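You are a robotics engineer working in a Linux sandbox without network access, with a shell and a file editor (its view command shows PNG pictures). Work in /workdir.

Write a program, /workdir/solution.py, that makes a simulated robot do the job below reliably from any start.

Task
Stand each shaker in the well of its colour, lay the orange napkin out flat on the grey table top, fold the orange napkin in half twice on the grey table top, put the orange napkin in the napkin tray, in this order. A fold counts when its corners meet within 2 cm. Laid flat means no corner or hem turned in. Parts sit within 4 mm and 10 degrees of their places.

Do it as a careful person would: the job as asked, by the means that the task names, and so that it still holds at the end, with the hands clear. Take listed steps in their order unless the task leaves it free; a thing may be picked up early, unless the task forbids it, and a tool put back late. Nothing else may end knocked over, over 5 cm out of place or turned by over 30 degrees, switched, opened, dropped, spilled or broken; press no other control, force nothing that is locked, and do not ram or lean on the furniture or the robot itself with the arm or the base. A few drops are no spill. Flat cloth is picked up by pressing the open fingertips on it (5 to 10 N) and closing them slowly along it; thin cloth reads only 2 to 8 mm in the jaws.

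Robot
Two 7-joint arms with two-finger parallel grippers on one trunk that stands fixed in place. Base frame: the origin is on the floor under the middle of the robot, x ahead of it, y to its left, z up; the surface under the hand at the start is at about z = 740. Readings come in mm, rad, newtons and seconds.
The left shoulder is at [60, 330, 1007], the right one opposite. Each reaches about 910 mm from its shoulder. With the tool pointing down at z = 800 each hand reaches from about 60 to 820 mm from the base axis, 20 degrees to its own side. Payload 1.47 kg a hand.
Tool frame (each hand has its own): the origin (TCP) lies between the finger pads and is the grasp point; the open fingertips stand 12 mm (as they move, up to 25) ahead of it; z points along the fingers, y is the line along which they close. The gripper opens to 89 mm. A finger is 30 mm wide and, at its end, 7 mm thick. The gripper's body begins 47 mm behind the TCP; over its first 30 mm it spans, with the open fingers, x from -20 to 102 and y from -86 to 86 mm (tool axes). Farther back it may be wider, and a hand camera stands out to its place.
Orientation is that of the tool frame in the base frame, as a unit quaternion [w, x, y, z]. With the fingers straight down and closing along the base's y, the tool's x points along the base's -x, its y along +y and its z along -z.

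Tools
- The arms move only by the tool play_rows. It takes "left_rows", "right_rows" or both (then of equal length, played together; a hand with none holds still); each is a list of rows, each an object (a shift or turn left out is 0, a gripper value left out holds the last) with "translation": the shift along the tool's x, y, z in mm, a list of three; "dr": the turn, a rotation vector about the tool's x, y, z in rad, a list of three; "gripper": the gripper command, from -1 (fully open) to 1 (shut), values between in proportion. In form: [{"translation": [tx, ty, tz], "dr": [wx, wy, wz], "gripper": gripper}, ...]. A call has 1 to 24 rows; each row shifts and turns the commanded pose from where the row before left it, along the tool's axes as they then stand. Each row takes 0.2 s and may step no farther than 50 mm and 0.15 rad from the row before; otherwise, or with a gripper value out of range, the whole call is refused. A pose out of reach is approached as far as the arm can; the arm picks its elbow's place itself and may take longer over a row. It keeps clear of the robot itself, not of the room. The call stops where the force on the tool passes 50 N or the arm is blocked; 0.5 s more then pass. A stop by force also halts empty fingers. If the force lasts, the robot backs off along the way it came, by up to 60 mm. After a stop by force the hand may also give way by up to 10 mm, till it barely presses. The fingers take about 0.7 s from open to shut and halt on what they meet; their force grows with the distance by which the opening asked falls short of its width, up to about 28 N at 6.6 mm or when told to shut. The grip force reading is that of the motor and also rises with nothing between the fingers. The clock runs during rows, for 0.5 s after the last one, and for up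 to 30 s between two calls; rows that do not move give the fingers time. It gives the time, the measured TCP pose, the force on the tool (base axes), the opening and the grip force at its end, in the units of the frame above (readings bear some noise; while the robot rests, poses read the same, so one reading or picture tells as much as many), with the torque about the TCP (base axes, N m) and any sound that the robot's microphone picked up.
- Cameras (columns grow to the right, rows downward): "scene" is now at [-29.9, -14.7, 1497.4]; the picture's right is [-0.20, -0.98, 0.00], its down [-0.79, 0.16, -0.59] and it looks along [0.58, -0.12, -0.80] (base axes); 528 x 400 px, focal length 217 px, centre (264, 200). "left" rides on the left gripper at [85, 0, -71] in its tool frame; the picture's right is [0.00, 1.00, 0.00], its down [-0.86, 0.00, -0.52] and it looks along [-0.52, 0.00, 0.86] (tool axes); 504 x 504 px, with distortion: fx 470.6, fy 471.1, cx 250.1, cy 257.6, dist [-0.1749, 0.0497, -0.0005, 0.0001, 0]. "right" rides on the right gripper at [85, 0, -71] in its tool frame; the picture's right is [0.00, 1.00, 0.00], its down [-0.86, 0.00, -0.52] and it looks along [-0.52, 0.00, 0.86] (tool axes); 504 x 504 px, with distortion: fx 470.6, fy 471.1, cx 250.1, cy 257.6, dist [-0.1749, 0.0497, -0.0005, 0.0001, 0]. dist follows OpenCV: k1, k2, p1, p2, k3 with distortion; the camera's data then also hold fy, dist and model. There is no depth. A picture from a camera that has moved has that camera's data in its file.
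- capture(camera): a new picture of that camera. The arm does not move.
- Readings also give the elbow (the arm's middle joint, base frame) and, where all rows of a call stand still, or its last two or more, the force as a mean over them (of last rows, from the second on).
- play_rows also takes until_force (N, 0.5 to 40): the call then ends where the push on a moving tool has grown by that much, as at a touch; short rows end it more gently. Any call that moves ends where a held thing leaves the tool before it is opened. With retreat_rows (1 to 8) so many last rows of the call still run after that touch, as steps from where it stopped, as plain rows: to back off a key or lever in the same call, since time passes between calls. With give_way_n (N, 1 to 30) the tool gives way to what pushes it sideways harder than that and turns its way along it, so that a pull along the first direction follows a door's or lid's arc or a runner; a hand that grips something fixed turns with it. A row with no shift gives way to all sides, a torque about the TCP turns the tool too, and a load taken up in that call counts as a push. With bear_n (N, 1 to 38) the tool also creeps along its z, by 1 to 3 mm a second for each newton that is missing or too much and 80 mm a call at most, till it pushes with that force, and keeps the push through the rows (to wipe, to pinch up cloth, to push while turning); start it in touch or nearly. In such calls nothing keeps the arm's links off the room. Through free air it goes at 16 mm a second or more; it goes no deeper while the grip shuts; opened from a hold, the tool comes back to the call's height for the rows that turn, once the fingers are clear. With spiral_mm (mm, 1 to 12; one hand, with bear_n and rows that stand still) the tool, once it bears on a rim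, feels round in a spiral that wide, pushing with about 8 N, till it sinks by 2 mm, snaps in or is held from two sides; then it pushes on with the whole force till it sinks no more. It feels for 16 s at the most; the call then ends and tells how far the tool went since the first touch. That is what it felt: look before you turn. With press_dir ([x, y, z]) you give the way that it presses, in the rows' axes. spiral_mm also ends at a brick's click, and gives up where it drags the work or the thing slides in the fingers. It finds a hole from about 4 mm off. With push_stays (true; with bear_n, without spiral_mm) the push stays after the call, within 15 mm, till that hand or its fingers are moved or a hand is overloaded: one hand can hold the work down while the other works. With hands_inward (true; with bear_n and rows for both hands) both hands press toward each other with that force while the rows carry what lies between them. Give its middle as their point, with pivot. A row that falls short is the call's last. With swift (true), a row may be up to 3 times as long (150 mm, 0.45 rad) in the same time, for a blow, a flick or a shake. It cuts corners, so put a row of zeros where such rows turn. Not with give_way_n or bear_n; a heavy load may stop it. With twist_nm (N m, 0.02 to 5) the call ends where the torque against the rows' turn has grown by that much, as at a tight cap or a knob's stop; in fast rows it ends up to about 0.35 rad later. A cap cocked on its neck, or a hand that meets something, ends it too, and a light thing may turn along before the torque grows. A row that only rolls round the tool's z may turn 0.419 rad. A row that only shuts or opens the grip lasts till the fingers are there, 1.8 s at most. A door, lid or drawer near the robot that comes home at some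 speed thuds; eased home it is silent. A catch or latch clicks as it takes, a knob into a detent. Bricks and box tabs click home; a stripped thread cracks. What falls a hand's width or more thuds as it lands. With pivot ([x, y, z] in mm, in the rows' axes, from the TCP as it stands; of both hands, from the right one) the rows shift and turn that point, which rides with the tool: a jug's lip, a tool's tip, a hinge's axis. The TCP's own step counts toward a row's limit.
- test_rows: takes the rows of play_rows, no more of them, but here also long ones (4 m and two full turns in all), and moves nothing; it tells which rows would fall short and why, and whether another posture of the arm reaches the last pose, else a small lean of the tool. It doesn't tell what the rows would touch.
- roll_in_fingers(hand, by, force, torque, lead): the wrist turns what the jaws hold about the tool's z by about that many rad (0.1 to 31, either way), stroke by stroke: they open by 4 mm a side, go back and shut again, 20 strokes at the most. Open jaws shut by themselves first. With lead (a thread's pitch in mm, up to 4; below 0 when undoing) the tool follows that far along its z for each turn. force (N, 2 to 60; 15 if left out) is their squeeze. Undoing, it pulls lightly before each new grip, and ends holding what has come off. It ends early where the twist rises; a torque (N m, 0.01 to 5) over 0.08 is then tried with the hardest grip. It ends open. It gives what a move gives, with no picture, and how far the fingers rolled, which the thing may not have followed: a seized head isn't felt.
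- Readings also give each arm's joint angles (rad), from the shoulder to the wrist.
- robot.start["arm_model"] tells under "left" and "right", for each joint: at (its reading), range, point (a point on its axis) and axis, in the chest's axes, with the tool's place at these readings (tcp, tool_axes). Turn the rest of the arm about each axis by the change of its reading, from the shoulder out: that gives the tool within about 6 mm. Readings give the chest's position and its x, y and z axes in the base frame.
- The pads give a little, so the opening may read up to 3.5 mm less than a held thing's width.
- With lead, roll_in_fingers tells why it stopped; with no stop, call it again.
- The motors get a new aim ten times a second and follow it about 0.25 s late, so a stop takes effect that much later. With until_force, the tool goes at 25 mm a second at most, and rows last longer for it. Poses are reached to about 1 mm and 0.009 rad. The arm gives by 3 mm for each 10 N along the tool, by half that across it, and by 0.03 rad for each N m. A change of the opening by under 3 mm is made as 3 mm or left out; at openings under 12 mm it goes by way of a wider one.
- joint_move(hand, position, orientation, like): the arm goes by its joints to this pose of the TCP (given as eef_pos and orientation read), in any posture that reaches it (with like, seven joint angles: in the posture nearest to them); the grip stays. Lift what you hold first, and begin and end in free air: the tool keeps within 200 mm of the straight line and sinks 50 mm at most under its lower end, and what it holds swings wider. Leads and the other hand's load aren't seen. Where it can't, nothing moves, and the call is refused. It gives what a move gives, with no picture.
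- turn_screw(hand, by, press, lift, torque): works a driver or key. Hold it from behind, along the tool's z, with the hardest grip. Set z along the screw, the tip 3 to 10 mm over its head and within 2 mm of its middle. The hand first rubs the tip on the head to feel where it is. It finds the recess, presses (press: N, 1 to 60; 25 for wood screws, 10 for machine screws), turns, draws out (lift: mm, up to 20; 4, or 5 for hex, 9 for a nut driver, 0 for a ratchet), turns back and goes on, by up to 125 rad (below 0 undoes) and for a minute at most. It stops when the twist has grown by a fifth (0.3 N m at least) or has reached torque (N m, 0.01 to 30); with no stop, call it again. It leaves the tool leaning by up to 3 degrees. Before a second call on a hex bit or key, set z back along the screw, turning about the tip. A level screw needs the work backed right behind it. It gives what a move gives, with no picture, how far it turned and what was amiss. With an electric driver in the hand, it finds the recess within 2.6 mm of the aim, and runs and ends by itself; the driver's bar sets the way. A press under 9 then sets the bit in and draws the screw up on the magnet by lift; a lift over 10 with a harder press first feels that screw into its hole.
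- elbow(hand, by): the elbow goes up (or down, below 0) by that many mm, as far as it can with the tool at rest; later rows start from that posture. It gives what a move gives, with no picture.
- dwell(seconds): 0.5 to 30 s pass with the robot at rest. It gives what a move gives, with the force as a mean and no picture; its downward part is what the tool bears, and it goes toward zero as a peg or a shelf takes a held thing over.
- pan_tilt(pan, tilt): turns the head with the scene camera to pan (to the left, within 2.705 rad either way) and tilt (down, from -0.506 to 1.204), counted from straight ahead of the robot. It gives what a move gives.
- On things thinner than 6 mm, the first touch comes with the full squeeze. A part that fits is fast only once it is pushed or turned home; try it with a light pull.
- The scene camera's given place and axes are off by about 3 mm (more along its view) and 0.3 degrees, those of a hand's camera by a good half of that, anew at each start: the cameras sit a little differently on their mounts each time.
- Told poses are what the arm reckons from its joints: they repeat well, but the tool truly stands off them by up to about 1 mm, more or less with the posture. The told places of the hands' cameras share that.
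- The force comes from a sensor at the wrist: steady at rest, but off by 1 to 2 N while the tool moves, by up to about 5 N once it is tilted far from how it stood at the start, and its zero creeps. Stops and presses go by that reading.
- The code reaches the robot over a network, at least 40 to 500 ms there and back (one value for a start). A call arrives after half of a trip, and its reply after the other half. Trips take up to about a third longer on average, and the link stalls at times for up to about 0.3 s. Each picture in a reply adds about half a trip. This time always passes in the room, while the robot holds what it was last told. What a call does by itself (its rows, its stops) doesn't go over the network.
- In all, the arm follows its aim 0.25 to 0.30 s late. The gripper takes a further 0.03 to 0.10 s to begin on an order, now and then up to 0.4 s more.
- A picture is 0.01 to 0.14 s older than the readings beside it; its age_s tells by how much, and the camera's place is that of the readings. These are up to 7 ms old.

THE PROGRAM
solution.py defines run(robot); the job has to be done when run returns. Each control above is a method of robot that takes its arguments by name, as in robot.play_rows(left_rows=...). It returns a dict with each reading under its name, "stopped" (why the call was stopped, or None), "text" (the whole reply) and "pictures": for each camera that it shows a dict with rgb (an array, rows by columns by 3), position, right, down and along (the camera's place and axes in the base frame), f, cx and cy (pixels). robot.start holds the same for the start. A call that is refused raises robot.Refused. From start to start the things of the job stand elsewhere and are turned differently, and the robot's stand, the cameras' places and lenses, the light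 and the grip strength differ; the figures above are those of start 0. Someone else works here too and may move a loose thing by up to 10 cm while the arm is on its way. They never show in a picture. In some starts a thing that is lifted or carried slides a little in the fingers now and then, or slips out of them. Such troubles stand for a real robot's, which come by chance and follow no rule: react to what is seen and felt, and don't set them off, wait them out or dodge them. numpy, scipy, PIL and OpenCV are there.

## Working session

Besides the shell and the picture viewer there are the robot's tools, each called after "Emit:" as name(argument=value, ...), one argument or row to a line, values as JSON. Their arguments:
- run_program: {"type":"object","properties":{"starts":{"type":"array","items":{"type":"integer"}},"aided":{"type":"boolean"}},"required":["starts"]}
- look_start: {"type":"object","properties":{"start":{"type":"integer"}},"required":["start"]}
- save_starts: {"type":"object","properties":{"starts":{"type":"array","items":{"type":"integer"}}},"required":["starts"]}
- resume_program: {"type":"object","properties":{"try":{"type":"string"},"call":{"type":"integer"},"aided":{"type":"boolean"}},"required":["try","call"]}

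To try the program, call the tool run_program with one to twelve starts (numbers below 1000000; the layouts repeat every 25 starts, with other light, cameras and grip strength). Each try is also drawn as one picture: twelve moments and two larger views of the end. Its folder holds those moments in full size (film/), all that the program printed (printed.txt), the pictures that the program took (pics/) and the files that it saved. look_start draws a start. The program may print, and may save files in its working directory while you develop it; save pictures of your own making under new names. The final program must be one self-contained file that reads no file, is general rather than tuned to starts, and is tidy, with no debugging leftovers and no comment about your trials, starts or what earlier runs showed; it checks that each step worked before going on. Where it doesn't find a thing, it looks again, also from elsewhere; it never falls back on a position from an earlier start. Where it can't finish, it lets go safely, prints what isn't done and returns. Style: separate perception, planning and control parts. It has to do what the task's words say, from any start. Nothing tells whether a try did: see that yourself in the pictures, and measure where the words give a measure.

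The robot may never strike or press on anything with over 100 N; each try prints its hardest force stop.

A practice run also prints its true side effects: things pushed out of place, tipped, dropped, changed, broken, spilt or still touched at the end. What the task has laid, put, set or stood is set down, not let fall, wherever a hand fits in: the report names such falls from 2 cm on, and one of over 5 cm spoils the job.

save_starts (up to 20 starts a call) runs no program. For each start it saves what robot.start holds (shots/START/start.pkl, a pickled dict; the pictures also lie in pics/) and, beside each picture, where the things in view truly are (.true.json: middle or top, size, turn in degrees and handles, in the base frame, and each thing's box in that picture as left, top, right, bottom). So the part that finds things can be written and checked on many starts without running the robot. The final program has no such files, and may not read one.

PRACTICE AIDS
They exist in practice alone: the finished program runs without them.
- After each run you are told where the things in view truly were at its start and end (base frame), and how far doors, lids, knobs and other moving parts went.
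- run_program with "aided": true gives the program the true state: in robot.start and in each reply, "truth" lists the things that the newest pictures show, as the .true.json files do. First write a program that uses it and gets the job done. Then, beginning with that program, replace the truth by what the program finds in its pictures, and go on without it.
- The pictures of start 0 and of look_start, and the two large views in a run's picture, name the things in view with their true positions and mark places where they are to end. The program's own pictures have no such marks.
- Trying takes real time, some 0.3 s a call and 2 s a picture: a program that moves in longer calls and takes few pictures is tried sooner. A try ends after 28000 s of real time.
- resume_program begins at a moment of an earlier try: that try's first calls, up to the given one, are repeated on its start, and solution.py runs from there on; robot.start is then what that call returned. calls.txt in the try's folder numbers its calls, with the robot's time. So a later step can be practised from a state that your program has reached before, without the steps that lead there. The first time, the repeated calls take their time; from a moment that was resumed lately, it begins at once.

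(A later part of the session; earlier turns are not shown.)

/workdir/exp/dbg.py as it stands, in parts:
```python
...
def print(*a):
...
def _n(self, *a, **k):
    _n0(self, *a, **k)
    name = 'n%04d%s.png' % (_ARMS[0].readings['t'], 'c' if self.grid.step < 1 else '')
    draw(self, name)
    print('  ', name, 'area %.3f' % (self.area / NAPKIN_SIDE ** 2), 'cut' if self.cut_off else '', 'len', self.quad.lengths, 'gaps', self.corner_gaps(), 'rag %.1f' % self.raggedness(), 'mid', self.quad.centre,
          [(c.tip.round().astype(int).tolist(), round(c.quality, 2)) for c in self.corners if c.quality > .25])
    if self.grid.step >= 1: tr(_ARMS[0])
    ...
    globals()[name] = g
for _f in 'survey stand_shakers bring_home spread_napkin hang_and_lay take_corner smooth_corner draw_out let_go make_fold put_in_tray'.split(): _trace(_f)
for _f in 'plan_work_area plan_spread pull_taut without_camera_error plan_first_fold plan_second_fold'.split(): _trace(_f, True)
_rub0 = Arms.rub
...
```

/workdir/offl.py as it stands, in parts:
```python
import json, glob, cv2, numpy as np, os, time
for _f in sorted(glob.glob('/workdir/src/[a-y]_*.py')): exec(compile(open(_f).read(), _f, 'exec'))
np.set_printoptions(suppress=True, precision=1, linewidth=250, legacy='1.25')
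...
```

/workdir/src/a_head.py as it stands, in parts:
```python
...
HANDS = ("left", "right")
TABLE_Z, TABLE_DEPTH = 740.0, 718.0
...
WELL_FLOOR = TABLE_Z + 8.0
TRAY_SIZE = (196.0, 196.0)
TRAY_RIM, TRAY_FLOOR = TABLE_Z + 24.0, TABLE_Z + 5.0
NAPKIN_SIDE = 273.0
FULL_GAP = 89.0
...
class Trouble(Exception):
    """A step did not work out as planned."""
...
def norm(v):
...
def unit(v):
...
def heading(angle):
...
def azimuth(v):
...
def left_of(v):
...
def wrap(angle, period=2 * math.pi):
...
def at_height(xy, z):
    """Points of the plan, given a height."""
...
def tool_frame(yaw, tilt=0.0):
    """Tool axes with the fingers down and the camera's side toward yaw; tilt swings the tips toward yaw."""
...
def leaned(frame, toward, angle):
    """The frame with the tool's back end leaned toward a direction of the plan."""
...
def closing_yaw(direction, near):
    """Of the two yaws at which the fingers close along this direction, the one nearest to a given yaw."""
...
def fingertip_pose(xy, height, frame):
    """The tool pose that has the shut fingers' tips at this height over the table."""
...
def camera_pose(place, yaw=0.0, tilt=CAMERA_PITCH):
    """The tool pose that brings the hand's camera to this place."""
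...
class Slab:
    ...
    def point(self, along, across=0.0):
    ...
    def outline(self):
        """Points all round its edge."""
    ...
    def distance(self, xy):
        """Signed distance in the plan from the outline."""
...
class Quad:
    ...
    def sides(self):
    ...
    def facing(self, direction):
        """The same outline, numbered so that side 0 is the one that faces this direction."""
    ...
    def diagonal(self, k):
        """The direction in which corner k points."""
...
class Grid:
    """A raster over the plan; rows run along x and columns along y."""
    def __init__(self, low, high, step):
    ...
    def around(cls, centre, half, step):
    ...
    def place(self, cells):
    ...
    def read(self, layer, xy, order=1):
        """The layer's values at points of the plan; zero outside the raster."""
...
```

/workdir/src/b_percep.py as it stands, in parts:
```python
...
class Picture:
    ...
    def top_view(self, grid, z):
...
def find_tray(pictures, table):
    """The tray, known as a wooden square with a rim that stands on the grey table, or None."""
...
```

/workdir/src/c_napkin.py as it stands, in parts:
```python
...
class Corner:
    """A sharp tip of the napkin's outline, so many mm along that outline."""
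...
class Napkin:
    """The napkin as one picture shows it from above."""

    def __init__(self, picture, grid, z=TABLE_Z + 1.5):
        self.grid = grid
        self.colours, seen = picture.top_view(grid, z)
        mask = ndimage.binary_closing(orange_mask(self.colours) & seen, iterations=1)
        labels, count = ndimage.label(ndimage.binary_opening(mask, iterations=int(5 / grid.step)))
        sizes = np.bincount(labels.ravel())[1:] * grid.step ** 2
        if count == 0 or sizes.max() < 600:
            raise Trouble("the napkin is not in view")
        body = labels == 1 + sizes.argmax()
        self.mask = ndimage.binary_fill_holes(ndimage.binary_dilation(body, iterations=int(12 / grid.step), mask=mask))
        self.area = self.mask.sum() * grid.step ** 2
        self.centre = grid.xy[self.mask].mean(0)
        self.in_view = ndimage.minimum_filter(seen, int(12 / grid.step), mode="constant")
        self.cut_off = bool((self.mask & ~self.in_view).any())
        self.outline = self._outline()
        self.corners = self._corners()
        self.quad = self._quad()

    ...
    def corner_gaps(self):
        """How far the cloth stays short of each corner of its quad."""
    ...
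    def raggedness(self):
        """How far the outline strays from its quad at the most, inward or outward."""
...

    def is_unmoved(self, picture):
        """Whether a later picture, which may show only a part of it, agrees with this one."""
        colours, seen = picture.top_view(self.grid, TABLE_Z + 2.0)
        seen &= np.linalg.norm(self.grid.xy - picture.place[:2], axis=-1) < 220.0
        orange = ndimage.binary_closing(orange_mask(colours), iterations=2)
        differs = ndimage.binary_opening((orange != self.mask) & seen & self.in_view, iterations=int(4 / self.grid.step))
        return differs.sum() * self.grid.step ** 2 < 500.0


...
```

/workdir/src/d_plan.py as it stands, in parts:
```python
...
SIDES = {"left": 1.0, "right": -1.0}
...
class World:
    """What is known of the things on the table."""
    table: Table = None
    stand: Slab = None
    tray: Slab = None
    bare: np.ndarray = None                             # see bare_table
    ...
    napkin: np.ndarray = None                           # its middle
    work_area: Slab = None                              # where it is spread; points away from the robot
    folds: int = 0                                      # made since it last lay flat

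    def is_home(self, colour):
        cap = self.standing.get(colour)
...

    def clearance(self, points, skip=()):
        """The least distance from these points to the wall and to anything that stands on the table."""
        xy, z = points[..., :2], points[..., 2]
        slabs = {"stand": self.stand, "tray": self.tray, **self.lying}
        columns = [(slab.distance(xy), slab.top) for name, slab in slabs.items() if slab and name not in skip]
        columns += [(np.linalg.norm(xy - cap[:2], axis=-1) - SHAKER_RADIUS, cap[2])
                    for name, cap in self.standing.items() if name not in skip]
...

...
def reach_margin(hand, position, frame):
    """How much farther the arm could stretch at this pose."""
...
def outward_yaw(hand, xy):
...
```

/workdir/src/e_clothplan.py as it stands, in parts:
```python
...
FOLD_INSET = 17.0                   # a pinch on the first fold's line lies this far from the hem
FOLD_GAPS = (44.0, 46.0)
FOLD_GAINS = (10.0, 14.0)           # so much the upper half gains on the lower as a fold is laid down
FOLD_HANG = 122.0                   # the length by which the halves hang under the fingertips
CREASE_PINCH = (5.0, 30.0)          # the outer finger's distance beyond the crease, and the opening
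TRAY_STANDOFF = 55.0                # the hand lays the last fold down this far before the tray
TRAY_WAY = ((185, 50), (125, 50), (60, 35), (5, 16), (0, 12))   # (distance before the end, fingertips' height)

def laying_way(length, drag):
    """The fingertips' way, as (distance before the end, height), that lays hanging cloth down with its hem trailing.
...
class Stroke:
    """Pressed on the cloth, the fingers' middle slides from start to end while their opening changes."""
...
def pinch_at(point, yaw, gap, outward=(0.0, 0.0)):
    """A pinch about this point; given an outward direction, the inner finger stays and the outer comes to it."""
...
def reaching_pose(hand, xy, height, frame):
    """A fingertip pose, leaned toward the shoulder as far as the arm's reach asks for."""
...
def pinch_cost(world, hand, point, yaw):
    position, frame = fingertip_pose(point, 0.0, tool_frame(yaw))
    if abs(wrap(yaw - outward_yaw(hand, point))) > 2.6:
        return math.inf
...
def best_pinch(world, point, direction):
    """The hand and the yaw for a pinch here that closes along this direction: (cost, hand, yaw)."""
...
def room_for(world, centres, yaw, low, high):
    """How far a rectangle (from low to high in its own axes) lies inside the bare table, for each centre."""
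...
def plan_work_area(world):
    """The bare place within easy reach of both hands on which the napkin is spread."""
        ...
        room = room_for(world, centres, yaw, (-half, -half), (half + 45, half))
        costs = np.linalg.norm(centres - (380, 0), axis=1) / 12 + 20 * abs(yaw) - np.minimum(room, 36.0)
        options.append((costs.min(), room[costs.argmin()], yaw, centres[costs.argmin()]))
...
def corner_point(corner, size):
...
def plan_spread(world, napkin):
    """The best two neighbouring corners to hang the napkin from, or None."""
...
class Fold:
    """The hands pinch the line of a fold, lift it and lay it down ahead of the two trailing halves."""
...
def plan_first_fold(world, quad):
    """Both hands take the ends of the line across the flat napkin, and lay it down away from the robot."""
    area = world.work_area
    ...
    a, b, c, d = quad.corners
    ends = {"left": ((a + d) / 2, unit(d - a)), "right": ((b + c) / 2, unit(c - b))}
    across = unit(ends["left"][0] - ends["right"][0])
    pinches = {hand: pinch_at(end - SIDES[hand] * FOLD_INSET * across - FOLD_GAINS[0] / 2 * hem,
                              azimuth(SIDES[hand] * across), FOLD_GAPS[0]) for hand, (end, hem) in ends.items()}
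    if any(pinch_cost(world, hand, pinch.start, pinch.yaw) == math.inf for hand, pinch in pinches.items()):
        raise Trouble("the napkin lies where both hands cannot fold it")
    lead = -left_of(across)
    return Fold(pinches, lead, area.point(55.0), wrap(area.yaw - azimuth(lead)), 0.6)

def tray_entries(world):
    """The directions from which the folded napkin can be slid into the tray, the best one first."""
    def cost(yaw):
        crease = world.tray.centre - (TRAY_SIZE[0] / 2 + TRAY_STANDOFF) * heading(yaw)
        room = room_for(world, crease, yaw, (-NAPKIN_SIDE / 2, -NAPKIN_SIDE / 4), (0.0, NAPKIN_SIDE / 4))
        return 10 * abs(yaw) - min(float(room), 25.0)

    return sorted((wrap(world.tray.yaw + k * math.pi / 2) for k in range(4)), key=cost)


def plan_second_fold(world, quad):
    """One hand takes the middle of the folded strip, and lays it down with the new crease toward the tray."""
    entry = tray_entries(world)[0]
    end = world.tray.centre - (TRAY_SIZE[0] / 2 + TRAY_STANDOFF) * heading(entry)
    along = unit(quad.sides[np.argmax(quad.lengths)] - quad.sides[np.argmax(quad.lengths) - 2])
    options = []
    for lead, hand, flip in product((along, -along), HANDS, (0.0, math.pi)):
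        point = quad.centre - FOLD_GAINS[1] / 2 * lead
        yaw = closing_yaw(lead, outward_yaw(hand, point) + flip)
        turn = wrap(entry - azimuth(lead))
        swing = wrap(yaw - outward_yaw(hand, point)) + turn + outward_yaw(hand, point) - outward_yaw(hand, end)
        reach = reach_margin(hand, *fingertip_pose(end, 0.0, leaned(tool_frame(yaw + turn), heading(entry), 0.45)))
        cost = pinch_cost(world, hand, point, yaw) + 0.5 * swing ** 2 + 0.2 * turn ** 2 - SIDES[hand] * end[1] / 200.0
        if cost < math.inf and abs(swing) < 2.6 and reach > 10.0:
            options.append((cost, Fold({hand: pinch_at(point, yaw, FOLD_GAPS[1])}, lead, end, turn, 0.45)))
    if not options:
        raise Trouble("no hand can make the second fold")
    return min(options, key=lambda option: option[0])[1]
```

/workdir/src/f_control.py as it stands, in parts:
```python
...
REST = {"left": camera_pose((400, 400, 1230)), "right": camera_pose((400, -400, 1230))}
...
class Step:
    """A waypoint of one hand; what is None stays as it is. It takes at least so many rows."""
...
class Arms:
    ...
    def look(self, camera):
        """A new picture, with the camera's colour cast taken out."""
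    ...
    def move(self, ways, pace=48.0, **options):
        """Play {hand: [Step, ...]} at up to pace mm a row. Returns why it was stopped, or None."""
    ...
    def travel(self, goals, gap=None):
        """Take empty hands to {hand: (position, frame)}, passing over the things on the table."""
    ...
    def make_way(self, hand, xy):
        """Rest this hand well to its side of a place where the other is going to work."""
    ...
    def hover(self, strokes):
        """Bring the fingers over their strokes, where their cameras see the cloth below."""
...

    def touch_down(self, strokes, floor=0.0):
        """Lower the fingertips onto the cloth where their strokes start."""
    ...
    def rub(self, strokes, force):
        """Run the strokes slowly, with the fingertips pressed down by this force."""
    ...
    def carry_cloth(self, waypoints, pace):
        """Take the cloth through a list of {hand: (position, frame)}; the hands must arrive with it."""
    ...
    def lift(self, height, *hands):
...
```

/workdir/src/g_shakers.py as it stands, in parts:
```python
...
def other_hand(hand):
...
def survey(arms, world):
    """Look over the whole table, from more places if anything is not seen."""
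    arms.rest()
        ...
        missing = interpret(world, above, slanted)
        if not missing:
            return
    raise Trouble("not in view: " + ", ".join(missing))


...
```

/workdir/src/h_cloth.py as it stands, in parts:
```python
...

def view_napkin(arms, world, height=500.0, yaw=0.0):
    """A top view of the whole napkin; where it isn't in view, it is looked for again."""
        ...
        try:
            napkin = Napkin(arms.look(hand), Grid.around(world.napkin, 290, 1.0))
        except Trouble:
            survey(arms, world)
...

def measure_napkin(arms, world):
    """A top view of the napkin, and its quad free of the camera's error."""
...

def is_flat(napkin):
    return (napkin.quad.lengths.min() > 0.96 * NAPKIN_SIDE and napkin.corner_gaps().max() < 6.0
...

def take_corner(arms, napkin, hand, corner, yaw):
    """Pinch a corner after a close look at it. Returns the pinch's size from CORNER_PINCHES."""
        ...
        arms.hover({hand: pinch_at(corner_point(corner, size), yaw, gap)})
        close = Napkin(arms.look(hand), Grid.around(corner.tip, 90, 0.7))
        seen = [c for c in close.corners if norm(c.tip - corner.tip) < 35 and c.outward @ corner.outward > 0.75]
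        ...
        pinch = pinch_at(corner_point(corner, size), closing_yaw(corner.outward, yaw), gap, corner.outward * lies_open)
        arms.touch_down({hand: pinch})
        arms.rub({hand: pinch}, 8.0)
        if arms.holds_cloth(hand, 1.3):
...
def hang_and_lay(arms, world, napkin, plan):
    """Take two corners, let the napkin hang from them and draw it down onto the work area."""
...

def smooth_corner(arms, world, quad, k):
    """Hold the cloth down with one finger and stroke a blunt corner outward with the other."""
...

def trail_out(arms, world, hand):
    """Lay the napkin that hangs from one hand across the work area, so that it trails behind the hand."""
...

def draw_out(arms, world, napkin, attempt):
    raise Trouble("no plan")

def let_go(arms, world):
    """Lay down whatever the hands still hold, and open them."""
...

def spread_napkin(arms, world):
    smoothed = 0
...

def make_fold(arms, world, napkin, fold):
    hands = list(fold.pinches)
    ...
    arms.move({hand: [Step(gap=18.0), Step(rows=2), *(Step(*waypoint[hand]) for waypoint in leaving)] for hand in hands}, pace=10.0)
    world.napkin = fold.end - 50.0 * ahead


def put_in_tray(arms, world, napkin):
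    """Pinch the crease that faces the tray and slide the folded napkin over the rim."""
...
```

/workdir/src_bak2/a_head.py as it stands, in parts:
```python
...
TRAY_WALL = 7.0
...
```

```bash
cd /workdir; python3 - <<'EOF'
def sub(p, a, b, n=1):
    s=open(p).read(); assert s.count(a)>=1, (p,a); open(p,'w').write(s.replace(a,b) if n==0 else s.replace(a,b,n))
def between(p, a, b, new):
    s=open(p).read(); i=s.index(a); j=s.index(b,i) if b else len(s); open(p,'w').write(s[:i]+new+s[j:])
H,C,D,E,F,G,K=['src/'+n for n in 'a_head.py c_napkin.py d_plan.py e_clothplan.py f_control.py g_shakers.py h_cloth.py'.split()]
sub(H,'TRAY_SIZE = (196.0, 196.0)','TRAY_SIZE, TRAY_WALL = (196.0, 196.0), 8.0')
sub(C,'def __init__(self, picture, grid, z=TABLE_Z + 1.5):\n        self.grid = grid','def __init__(self, picture, grid, z):\n        self.grid, self.z = grid, z')
sub(C,'''    def is_unmoved(self, picture):''','''    def rumpling(self):
        """The area, in square mm, over which shading shows ridges or edges inside the outline."""
        grey = np.log(self.colours[..., 0] + 0.02)
        weight = ndimage.binary_erosion(self.mask, iterations=2).astype(np.float32)
        fine, coarse = (cv2.GaussianBlur(grey * weight, (0, 0), sigma / self.grid.step)
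                        / (cv2.GaussianBlur(weight, (0, 0), sigma / self.grid.step) + 1e-6) for sigma in (1.0, 5.0))
        inside = ndimage.binary_erosion(self.mask, iterations=int(7 / self.grid.step))
        return float((inside & (np.abs(fine - coarse) > 0.05)).sum() * self.grid.step ** 2)

    def is_unmoved(self, picture):''')
sub(C,'picture.top_view(self.grid, TABLE_Z + 2.0)','picture.top_view(self.grid, self.z)')
sub(C,'iterations=int(4 / self.grid.step))\n        return differs','iterations=int(5 / self.grid.step))\n        return differs')
sub(D,'''    folds: int = 0                                      # made since it last lay flat
''','''    folds: int = 0                                      # made since it last lay flat
    crease: np.ndarray = None                           # the direction in which the last crease faces
''')
sub(D,'''    def clearance(self, points, skip=()):''','''    def floor(self, xy):
        """The height over the table of the surface at this place."""
        return TRAY_FLOOR - TABLE_Z if self.tray.distance(xy) < 0 else 0.0

    def clearance(self, points, skip=()):''')
sub(D,'''        slabs = {"stand": self.stand, "tray": self.tray, **self.lying}
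        columns = [(slab.distance(xy), slab.top) for name, slab in slabs.items() if slab and name not in skip]
''','''        columns = [(np.abs(self.tray.distance(xy) + TRAY_WALL / 2) - TRAY_WALL / 2, TRAY_RIM)]
        columns += [(slab.distance(xy), slab.top) for name, slab in {"stand": self.stand, **self.lying}.items()
                    if name not in skip]
''')
between(E,'FOLD_GAPS =','FOLD_HANG','FOLD_GAP = 40.0\n')
sub(E,'''def laying_way(''','''def is_neat(napkin, folds):
    """Whether the napkin lies as the smooth rectangle that so many folds give."""
    lengths, gaps = np.sort(napkin.quad.lengths), napkin.corner_gaps()
    if folds == 0:
        return lengths[0] > 0.96 * NAPKIN_SIDE and gaps.max() < 6.0 and napkin.raggedness() < 8.0
    wanted = NAPKIN_SIDE * np.array([0.5, 0.5, 1 / folds, 1 / folds])
    return (np.abs(lengths - wanted).max() < 11.0 and gaps.max() < 14.0 and napkin.raggedness() < 12.0
            and napkin.rumpling() < 600.0)


def is_in_tray(world, napkin):
    return world.tray.distance(napkin.outline).max() < -TRAY_WALL


def laying_way(''')
sub(E,'''    position, frame = fingertip_pose(point, 0.0, tool_frame(yaw))
    if abs''','''    position, frame = fingertip_pose(point, world.floor(point), tool_frame(yaw))
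    if abs''')
sub(E,'centres - (380, 0)','centres - (400, 0)')
sub(E,'''    ends = {"left": ((a + d) / 2, unit(d - a)), "right": ((b + c) / 2, unit(c - b))}
    across = unit(ends["left"][0] - ends["right"][0])
    pinches = {hand: pinch_at(end - SIDES[hand] * FOLD_INSET * across - FOLD_GAINS[0] / 2 * hem,
                              azimuth(SIDES[hand] * across), FOLD_GAPS[0]) for hand, (end, hem) in ends.items()}
    if any(pinch_cost(world, hand, pinch.start, pinch.yaw) == math.inf for hand, pinch in pinches.items()):
        raise Trouble("the napkin lies where both hands cannot fold it")
''','''    ends = {"left": (a + d) / 2, "right": (b + c) / 2}
    across = unit(ends["left"] - ends["right"])
    pinches = {hand: pinch_at(end - SIDES[hand] * FOLD_INSET * across, azimuth(SIDES[hand] * across), FOLD_GAP)
               for hand, end in ends.items()}
    if any(pinch_cost(world, hand, pinch.start, pinch.yaw) == math.inf for hand, pinch in pinches.items()):
        return None
''')
sub(E,'and lay it down away from the robot."""','and lay it down away from the robot; or None."""')
between(E,'def tray_entries(world):',None,'''def tray_entries(world):
    """The four directions in which the folded napkin can be slid into the tray."""
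    return [wrap(world.tray.yaw + k * math.pi / 2) for k in range(4)]


def before_tray(world, entry):
    return world.tray.centre - (TRAY_SIZE[0] / 2 + TRAY_STANDOFF) * heading(entry)


def plan_second_fold(world, quad):
    """One hand takes the middle of the folded strip, and lays it down with the new crease toward the tray; or None."""
    longest = np.argmax(quad.lengths)
    along = unit(quad.sides[longest] - quad.sides[longest - 2])
    options = []
    for entry, lead, hand, flip in product(tray_entries(world), (along, -along), HANDS, (0.0, math.pi)):
        end = before_tray(world, entry)
        room = float(room_for(world, end, entry, (-NAPKIN_SIDE / 2, -NAPKIN_SIDE / 4), (0.0, NAPKIN_SIDE / 4)))
        yaw = closing_yaw(lead, outward_yaw(hand, quad.centre) + flip)
        turn = wrap(entry - azimuth(lead))
        swing = wrap(yaw - outward_yaw(hand, quad.centre)) + turn + outward_yaw(hand, quad.centre) - outward_yaw(hand, end)
        reach = reach_margin(hand, *fingertip_pose(end, 0.0, leaned(tool_frame(yaw + turn), heading(entry), 0.45)))
        cost = pinch_cost(world, hand, quad.centre, yaw) + 0.5 * swing ** 2 + 0.2 * turn ** 2 - SIDES[hand] * end[1] / 200.0
        cost += 10.0 * abs(entry) - min(room, 25.0)
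        if cost < math.inf and abs(swing) < 2.6 and reach > 10.0 and room > -10.0:
            options.append((cost, Fold({hand: pinch_at(quad.centre, yaw, FOLD_GAP)}, lead, end, turn, 0.45)))
    return min(options, key=lambda option: option[0])[1] if options else None


def plan_tray_move(world, quad):
    """The hand, its pinch on the last crease, and its way from there over the tray's rim; or None."""
    quad = quad.facing(world.crease)
    outward = -left_of(unit(quad.sides[0]))
    ahead = max(map(heading, tray_entries(world)), key=lambda way: way @ outward)
    beyond, gap = CREASE_PINCH
    start = quad.corners[:2].mean(0) + (beyond - gap / 2) * outward
    cost, hand, yaw = best_pinch(world, start, outward)
    if cost == math.inf:
        return None
    pinch, end = pinch_at(start, yaw, gap, outward), world.tray.centre + 55.0 * ahead
    way = [fingertip_pose(pinch.end, world.floor(start) + 10.0, tool_frame(yaw))]
    way += [reaching_pose(hand, end - before * ahead, height, tool_frame(closing_yaw(ahead, yaw)))
            for before, height in TRAY_WAY if before < max((end - pinch.end) @ ahead, 1.0)]
    return hand, pinch, way


def plan_draw(world, napkin, chance):
    """A hand, a tip of the napkin by which it can draw it out, and the yaw of its pinch; or None."""
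    tips = list(napkin.corners)
    for along in range(0, len(napkin.outline), 30):
        tangent = unit(napkin.outline[(along + 15) % len(napkin.outline)] - napkin.outline[along - 15])
        tips.append(Corner(napkin.outline[along], -left_of(tangent), -1.0, along, 0.0))
    options = []
    for tip in tips:
        cost, hand, yaw = best_pinch(world, corner_point(tip, 0), tip.outward)
        cost = 0.2 * cost - 2.0 * tip.quality - min(tip.bared, 45.0) / 45.0 - norm(tip.tip - napkin.centre) / 150.0
        options.append((cost + chance.uniform(0.0, 1.0), hand, tip, yaw))
    cost, *draw = min(options, key=lambda option: option[0])
    return draw if cost < math.inf else None


''')
# control
sub(F,'''    def touch_down(self, strokes, floor=0.0):''','''    def touch_down(self, strokes, floor=0.0):''')
# steps
sub(K,'''            napkin = Napkin(arms.look(hand), Grid.around(world.napkin, 290, 1.0))
''','''            z = TABLE_Z + world.floor(world.napkin) + 1.5 + 2.5 * world.folds
            napkin = Napkin(arms.look(hand), Grid.around(world.napkin, 290, 1.0), z)
''')
between(K,'def is_flat(napkin):','def take_corner','')
sub(K,'def take_corner(arms, napkin, hand, corner, yaw):','def take_corner(arms, world, napkin, hand, corner, yaw):')
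sub(K,'take_corner(arms, napkin, ','take_corner(arms, world, napkin, ',0)
sub(K,'Grid.around(corner.tip, 90, 0.7))','Grid.around(corner.tip, 90, 0.7), napkin.z)')
sub(K,'''        arms.touch_down({hand: pinch})
        arms.rub({hand: pinch}, 8.0)''','''        arms.touch_down({hand: pinch}, world.floor(pinch.start))
        arms.rub({hand: pinch}, 8.0)''')
between(K,'def smooth_corner(','def trail_out(','''def smooth_corner(arms, world, napkin, k):
    """Hold the cloth down with one finger and stroke a blunt corner outward with the other."""
    outward, reach = napkin.quad.diagonal(k), max(14.0, napkin.corner_gaps()[k])
    start = napkin.quad.corners[k] - (18.0 + reach) * outward
    cost, hand, yaw = best_pinch(world, start, outward)
    if cost == math.inf:
        raise Trouble("a corner of the napkin is out of reach")
    stroke = {hand: Stroke(start, start + reach * outward, yaw, (16.0, 14.0 + 2 * reach))}
    arms.make_way(other_hand(hand), start)
    arms.hover(stroke)
    if not napkin.is_unmoved(arms.look(hand)):
        raise Trouble("the napkin has been moved")
    arms.touch_down(stroke)
    arms.rub(stroke, 6.0)
    arms.lift(25.0, hand)


''')
between(K,'def draw_out(','def let_go(','''def draw_out(arms, world, napkin):
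    """Lift the napkin by one tip and trail it across the work area, which bares other corners."""
    plan = plan_draw(world, napkin, world.chance)
    if plan is None:
        raise Trouble("the napkin lies where no hand can take it")
    hand, tip, yaw = plan
    arms.make_way(other_hand(hand), min(tip.tip, world.work_area.point(0.0, -SIDES[hand] * 150.0), key=lambda xy: SIDES[hand] * xy[1]))
    take_corner(arms, world, napkin, hand, tip, yaw)
    world.folds = 0
    trail_out(arms, world, hand)
    let_go(arms, world)


''')
between(K,'def spread_napkin(','def make_fold(','''def flatten(arms, world, napkin):
    """One step toward a flat napkin."""
    gaps = napkin.corner_gaps()
    if napkin.quad.lengths.min() > 0.94 * NAPKIN_SIDE and 6.0 <= gaps.max() < 32.0 and world.smoothings < 3:
        world.smoothings += 1
        for k in np.flatnonzero(gaps > 5.0):
            smooth_corner(arms, world, napkin, k)
        return
    world.smoothings = 0
    if plan := plan_spread(world, napkin):
        hang_and_lay(arms, world, napkin, plan)
    else:
        draw_out(arms, world, napkin)


''')
sub(K,'''    world.napkin = fold.end - 50.0 * ahead
''','''    world.napkin, world.crease, world.folds = fold.end - 50.0 * ahead, ahead, world.folds + 1
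''')
between(K,'def put_in_tray(',None,'''def put_in_tray(arms, world, napkin, plan):
    """Pinch the crease that faces the tray and slide the folded napkin over the rim."""
    hand, pinch, way = plan
    arms.make_way(other_hand(hand), pinch.start)
    arms.hover({hand: pinch})
    if not napkin.is_unmoved(arms.look(hand)):
        raise Trouble("the napkin has been moved")
    arms.touch_down({hand: pinch}, world.floor(pinch.start))
    arms.rub({hand: pinch}, 8.0)
    for poses in (way[:1], way[1:]):
        arms.carry_cloth([{hand: pose} for pose in poses], 16.0)
    arms.move({hand: [Step(gap=20.0), Step(gap=36.0), Step(rows=2)]})
    arms.lift(60.0, hand)
    world.napkin = world.tray.centre


def napkin_round(arms, world):
    """Look, and do what is due next for the napkin. Returns whether it lies folded in the tray."""
    if world.folds == 2:
        survey(arms, world)
    napkin = view_napkin(arms, world)
    if not is_neat(napkin, world.folds):
        if world.folds and not is_neat(napkin, 0):
            draw_out(arms, world, napkin)
        else:
            world.folds = 0
            flatten(arms, world, napkin)
    elif world.folds < 2:
        napkin, quad = measure_napkin(arms, world)
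        if fold := (plan_first_fold, plan_second_fold)[world.folds](world, quad):
            make_fold(arms, world, napkin, fold)
        else:
            draw_out(arms, world, napkin)
    elif is_in_tray(world, napkin):
        return True
    elif plan := plan_tray_move(world, napkin.quad):
        put_in_tray(arms, world, napkin, plan)
    else:
        draw_out(arms, world, napkin)
    return False


def do_napkin(arms, world):
    world.work_area = plan_work_area(world)
    for _ in range(14):
        try:
            if napkin_round(arms, world):
                return
        except Trouble as trouble:
            print(f"Trying again: {trouble}")
            let_go(arms, world)
    raise Trouble("the napkin does not get folded and into the tray")
''')
sub(D,'''    crease: np.ndarray = None ''','''    smoothings: int = 0                                 # of its corners, since it was last laid down
    chance: np.random.Generator = field(default_factory=lambda: np.random.default_rng(0))
    crease: np.ndarray = None ''')
sub('exp/dbg.py',"'rag %.1f' % self.raggedness(),","'rag %.1f' % self.raggedness(), 'rum %d' % self.rumpling(),")
sub('exp/dbg.py',"spread_napkin hang_and_lay","slide_stand stand_up put_aside hang_and_lay")
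EOF
./build.sh exp/dbg.py exp/r1.py; grep -n "Napkin(" src/*.py | head
```

```text
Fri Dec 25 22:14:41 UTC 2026
src/h_cloth.py:14:            napkin = Napkin(arms.look(hand), Grid.around(world.napkin, 290, 1.0), z)
src/h_cloth.py:43:        close = Napkin(arms.look(hand), Grid.around(corner.tip, 90, 0.7), napkin.z)
```

```bash
cd /workdir; cat > ed.py <<'EOF'
def sub(p, a, b, n=1):
    s=open(p).read(); assert s.count(a)>=1, (p,a); open(p,'w').write(s.replace(a,b) if n==0 else s.replace(a,b,n))
def between(p, a, b, new):
    s=open(p).read(); i=s.index(a); j=s.index(b,i) if b else len(s); open(p,'w').write(s[:i]+new+s[j:])
H,B,C,D,E,F,G,K=['/workdir/src/'+n for n in 'a_head.py b_percep.py c_napkin.py d_plan.py e_clothplan.py f_control.py g_shakers.py h_cloth.py'.split()]
EOF
python3 - <<'EOF'
from ed import *
sub(G,'''"""Look over the whole table, from more places if anything is not seen."""''','''"""Look over the whole table, from more places if anything is not seen. Returns the names of what is missing."""''')
sub(G,'''        if not missing:
            return
    raise Trouble("not in view: " + ", ".join(missing))
''','''        if not missing:
            break
    return missing
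''')
sub(G,'''    survey(arms, world)
    todo =''','''    if missing := survey(arms, world):
        raise Trouble("not in view: " + ", ".join(missing))
    todo =''')
between(K,'def view_napkin(','def measure_napkin','''def look_down(arms, xy, height=500.0, yaw=0.0):
    """A picture from above this place, by the hand on its side."""
    hand = "left" if xy[1] > 0 else "right"
    place = at_height(xy - 0.1 * height * heading(yaw), TABLE_Z + height)
    arms.travel({hand: camera_pose(place, yaw), other_hand(hand): REST[other_hand(hand)]}, FULL_GAP)
    return arms.look(hand)


def locate_tray(arms, world):
    if tray := find_tray([look_down(arms, world.tray.centre)], world.table):
        world.tray = tray
    else:
        survey(arms, world)


def view_napkin(arms, world, yaw=0.0):
    """A top view of the whole napkin; where it isn't in view, it is looked for again."""
    for height in (500.0, 530.0, 560.0, 560.0):
        z = TABLE_Z + world.floor(world.napkin) + 1.5 + 2.5 * world.folds
        try:
            napkin = Napkin(look_down(arms, world.napkin, height, yaw), Grid.around(world.napkin, 290, 1.0), z)
        except Trouble:
            survey(arms, world)
            continue
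        world.napkin = napkin.outline.min(0) / 2 + napkin.outline.max(0) / 2
        if not napkin.cut_off:
            return napkin
    raise Trouble("the napkin is not wholly in view")


''')
sub(K,'''    if world.folds == 2:
        survey(arms, world)
''','''    if world.folds:
        locate_tray(arms, world)
''')
sub('exp/dbg.py',"'plan_work_area plan_spread","'survey find_tray plan_work_area plan_spread")
sub('exp/dbg.py',"'survey stand_shakers","'stand_shakers")
EOF
./build.sh exp/dbg.py exp/r1.py
```

```text
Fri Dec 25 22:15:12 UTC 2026
```

Emit:
run_program(
  starts=[10,11,13,18],
  aided=true,
)

```text
start 10: the program ran to its end; ended at 830 s after 402 calls; force stops 0; side effects: none; picture: runs/029_start10/film.png
truly, at the start (base frame, mm): cruet stand middle [685.0, -105.0, 751.0], turned -90.0 degrees; paprika shaker middle [591.0, -52.0, 772.0], turned 24.0 degrees; garlic shaker middle [579.0, -165.0, 772.0], turned -176.0 degrees; parsley shaker middle [394.0, 26.0, 772.0], turned -79.0 degrees; pepper shaker middle [784.0, -173.0, 772.0], turned -139.0 degrees; sea salt shaker middle [548.0, 14.0, 772.0], turned 78.0 degrees; orange napkin middle [366.0, -367.0, 754.0], its own corners [[311.0, -280.0, 741.0], [287.0, -435.0, 743.0], [442.0, -467.0, 741.0], [421.0, -270.0, 741.0]], 42% lying open; grey table top top [580.0, 175.0, 740.0], turned 90.0 degrees; napkin tray top [590.0, -370.0, 745.0], turned -90.0 degrees; napkin tray middle [590.0, -370.0, 752.0], turned -90.0 degrees; teal t-shirt middle [491.0, 310.0, 742.0], its own corners (two of the hem, then the upper outer ends) [[259.0, 144.0, 742.0], [259.0, 477.0, 742.0], [606.0, 563.0, 743.0], [606.0, 58.0, 743.0]], the middle of its top edge [694.0, 310.0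, 742.0], 100% lying open; spacer sleeve middle [475.0, -715.0, 753.0], turned -90.0 degrees; thumb nut middle [535.0, -715.0, 748.0], turned 90.0 degrees; spacer sleeve middle [425.0, -715.0, 753.0], turned -90.0 degrees
truly, at the end (base frame, mm): cruet stand middle [685.0, -105.0, 751.0], turned -90.0 degrees; garlic shaker middle [686.0, -49.0, 780.0], turned -119.0 degrees; parsley shaker middle [686.0, -104.0, 780.0], turned -54.0 degrees; pepper shaker middle [685.0, -162.0, 780.0], turned -72.0 degrees; sea salt shaker middle [685.0, -217.0, 780.0], turned 113.0 degrees; orange napkin middle [427.0, -127.0, 742.0], its own corners [[313.0, -274.0, 742.0], [290.0, -10.0, 758.0], [546.0, 23.0, 741.0], [552.0, -245.0, 741.0]], 91% lying open; grey table top top [580.0, 175.0, 740.0], turned 90.0 degrees; napkin tray top [591.0, -374.0, 745.0], turned -90.0 degrees; napkin tray middle [591.0, -374.0, 752.0], turned -90.0 degrees; teal t-shirt middle [491.0, 310.0, 742.0], its own corners (two of the hem, then the upper outer ends) [[259.0, 144.0, 742.0], [259.0, 477.0, 742.0], [606.0, 563.0, 743.0], [606.0, 58.0, 743.0]], the middle of its top edge [694.0, 310.0, 742.0], 100% lying open

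start 11: the program ran to its end; ended at 806 s after 381 calls; force stops 0; side effects: none; picture: runs/029_start11/film.png
truly, at the start (base frame, mm): cruet stand middle [687.0, -94.0, 751.0], turned -92.0 degrees; paprika shaker middle [546.0, -92.0, 772.0], turned 19.0 degrees; garlic shaker middle [477.0, -152.0, 772.0], turned -160.0 degrees; parsley shaker middle [847.0, 10.0, 772.0], turned 87.0 degrees; pepper shaker middle [818.0, -173.0, 772.0], turned 37.0 degrees; sea salt shaker middle [598.0, 17.0, 772.0], turned -41.0 degrees; orange napkin middle [352.0, -380.0, 755.0], its own corners [[316.0, -278.0, 741.0], [263.0, -427.0, 742.0], [409.0, -487.0, 741.0], [401.0, -292.0, 743.0]], 39% lying open; grey table top top [580.0, 175.0, 740.0], turned 90.0 degrees; napkin tray top [590.0, -370.0, 745.0], turned -90.0 degrees; napkin tray middle [590.0, -370.0, 752.0], turned -90.0 degrees; teal t-shirt middle [491.0, 310.0, 742.0], its own corners (two of the hem, then the upper outer ends) [[259.0, 144.0, 742.0], [259.0, 477.0, 742.0], [606.0, 563.0, 743.0], [606.0, 58.0, 743.0]], the middle of its top edge [694.0, 310.0, 742.0], 100% lying open
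truly, at the end (base frame, mm): cruet stand middle [687.0, -94.0, 751.0], turned -92.0 degrees; paprika shaker middle [691.0, 18.0, 780.0], turned 21.0 degrees; garlic shaker middle [690.0, -37.0, 780.0], turned -128.0 degrees; parsley shaker middle [688.0, -94.0, 780.0], turned 135.0 degrees; pepper shaker middle [686.0, -150.0, 780.0], turned 91.0 degrees; sea salt shaker middle [684.0, -206.0, 780.0], turned -12.0 degrees; orange napkin middle [415.0, -113.0, 741.0], its own corners [[555.0, 14.0, 741.0], [541.0, -258.0, 741.0], [271.0, -243.0, 744.0], [289.0, 30.0, 746.0]], 97% lying open; grey table top top [580.0, 175.0, 740.0], turned 90.0 degrees; teal t-shirt middle [491.0, 310.0, 742.0], its own corners (two of the hem, then the upper outer ends) [[259.0, 144.0, 742.0], [259.0, 477.0, 742.0], [606.0, 563.0, 743.0], [606.0, 58.0, 743.0]], the middle of its top edge [694.0, 310.0, 742.0], 100% lying open

start 13: the program ran to its end; ended at 694 s after 357 calls; force stops 0; side effects: none; picture: runs/029_start13/film.png
truly, at the start (base frame, mm): cruet stand middle [666.0, -106.0, 751.0], turned -89.0 degrees; paprika shaker middle [597.0, -65.0, 772.0], turned 80.0 degrees; garlic shaker middle [850.0, -23.0, 772.0], turned -172.0 degrees; parsley shaker middle [552.0, -5.0, 772.0], turned -111.0 degrees; pepper shaker middle [538.0, -84.0, 772.0], turned 167.0 degrees; sea salt shaker middle [530.0, -156.0, 772.0], turned -71.0 degrees; orange napkin middle [321.0, -336.0, 754.0], its own corners [[287.0, -253.0, 741.0], [248.0, -407.0, 743.0], [388.0, -432.0, 741.0], [374.0, -232.0, 741.0]], 41% lying open; grey table top top [580.0, 175.0, 740.0], turned 90.0 degrees; napkin tray top [590.0, -370.0, 745.0], turned -90.0 degrees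; teal t-shirt middle [491.0, 310.0, 742.0], its own corners (two of the hem, then the upper outer ends) [[259.0, 144.0, 742.0], [259.0, 477.0, 742.0], [606.0, 563.0, 743.0], [606.0, 58.0, 743.0]], the middle of its top edge [694.0, 310.0, 742.0], 100% lying open; napkin tray middle [590.0, -370.0, 752.0], turned -90.0 degrees
truly, at the end (base frame, mm): cruet stand middle [666.0, -106.0, 751.0], turned -89.0 degrees; paprika shaker middle [665.0, 6.0, 780.0], turned 83.0 degrees; garlic shaker middle [665.0, -49.0, 780.0], turned -117.0 degrees; parsley shaker middle [667.0, -105.0, 780.0], turned -74.0 degrees; pepper shaker middle [667.0, -161.0, 780.0], turned -166.0 degrees; sea salt shaker middle [666.0, -218.0, 780.0], turned -20.0 degrees; orange napkin middle [356.0, -147.0, 750.0], its own corners [[291.0, -84.0, 743.0], [269.0, -123.0, 742.0], [316.0, -56.0, 741.0], [434.0, -86.0, 744.0]], 30% lying open; napkin tray middle [590.0, -370.0, 752.0], turned -90.0 degrees; teal t-shirt middle [491.0, 310.0, 742.0], its own corners (two of the hem, then the upper outer ends) [[259.0, 144.0, 742.0], [259.0, 477.0, 742.0], [606.0, 563.0, 743.0], [606.0, 58.0, 743.0]], the middle of its top edge [694.0, 310.0, 742.0], 100% lying open

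start 18: the program ran to its end; ended at 1051 s after 520 calls; force stops 0; side effects: none; picture: runs/029_start18/film.png
truly, at the start (base frame, mm): cruet stand middle [876.0, 117.0, 751.0], turned 45.0 degrees; paprika shaker middle [593.0, 105.0, 772.0], turned -43.0 degrees; garlic shaker middle [689.0, -6.0, 772.0], turned -82.0 degrees; parsley shaker middle [706.0, 187.0, 772.0], turned -30.0 degrees; pepper shaker middle [678.0, 123.0, 772.0], turned 90.0 degrees; sea salt shaker middle [564.0, 279.0, 772.0], turned 175.0 degrees; orange napkin middle [463.0, -144.0, 753.0], its own corners [[393.0, -52.0, 750.0], [374.0, -214.0, 743.0], [541.0, -239.0, 741.0], [505.0, -92.0, 741.0]], 42% lying open; grey table top top [680.0, 375.0, 740.0], turned 90.0 degrees; napkin tray top [690.0, -170.0, 745.0], turned -90.0 degrees; napkin tray middle [690.0, -170.0, 752.0], turned -90.0 degrees; teal t-shirt middle [591.0, 510.0, 742.0], its own corners (two of the hem, then the upper outer ends) [[360.0, 343.0, 742.0], [360.0, 676.0, 742.0], [706.0, 762.0, 743.0], [706.0, 258.0, 743.0]], the middle of its top edge [794.0, 510.0, 742.0], 100% lying open
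truly, at the end (base frame, mm): cruet stand middle [881.0, 112.0, 751.0], turned 47.0 degrees; paprika shaker middle [804.0, 31.0, 780.0], turned -50.0 degrees; garlic shaker middle [844.0, 70.0, 780.0], turned -75.0 degrees; parsley shaker middle [881.0, 111.0, 780.0], turned -36.0 degrees; pepper shaker middle [919.0, 152.0, 780.0], turned 65.0 degrees; sea salt shaker middle [956.0, 194.0, 780.0], turned 151.0 degrees; orange napkin middle [458.0, 183.0, 755.0], its own corners [[516.0, 229.0, 746.0], [426.0, 159.0, 744.0], [426.0, 75.0, 760.0], [411.0, 182.0, 756.0]], 28% lying open; napkin tray top [690.0, -170.0, 745.0], turned -90.0 degrees; teal t-shirt middle [591.0, 510.0, 742.0], its own corners (two of the hem, then the upper outer ends) [[360.0, 343.0, 742.0], [360.0, 676.0, 742.0], [706.0, 762.0, 743.0], [706.0, 258.0, 743.0]], the middle of its top edge [794.0, 510.0, 742.0], 100% lying open
```

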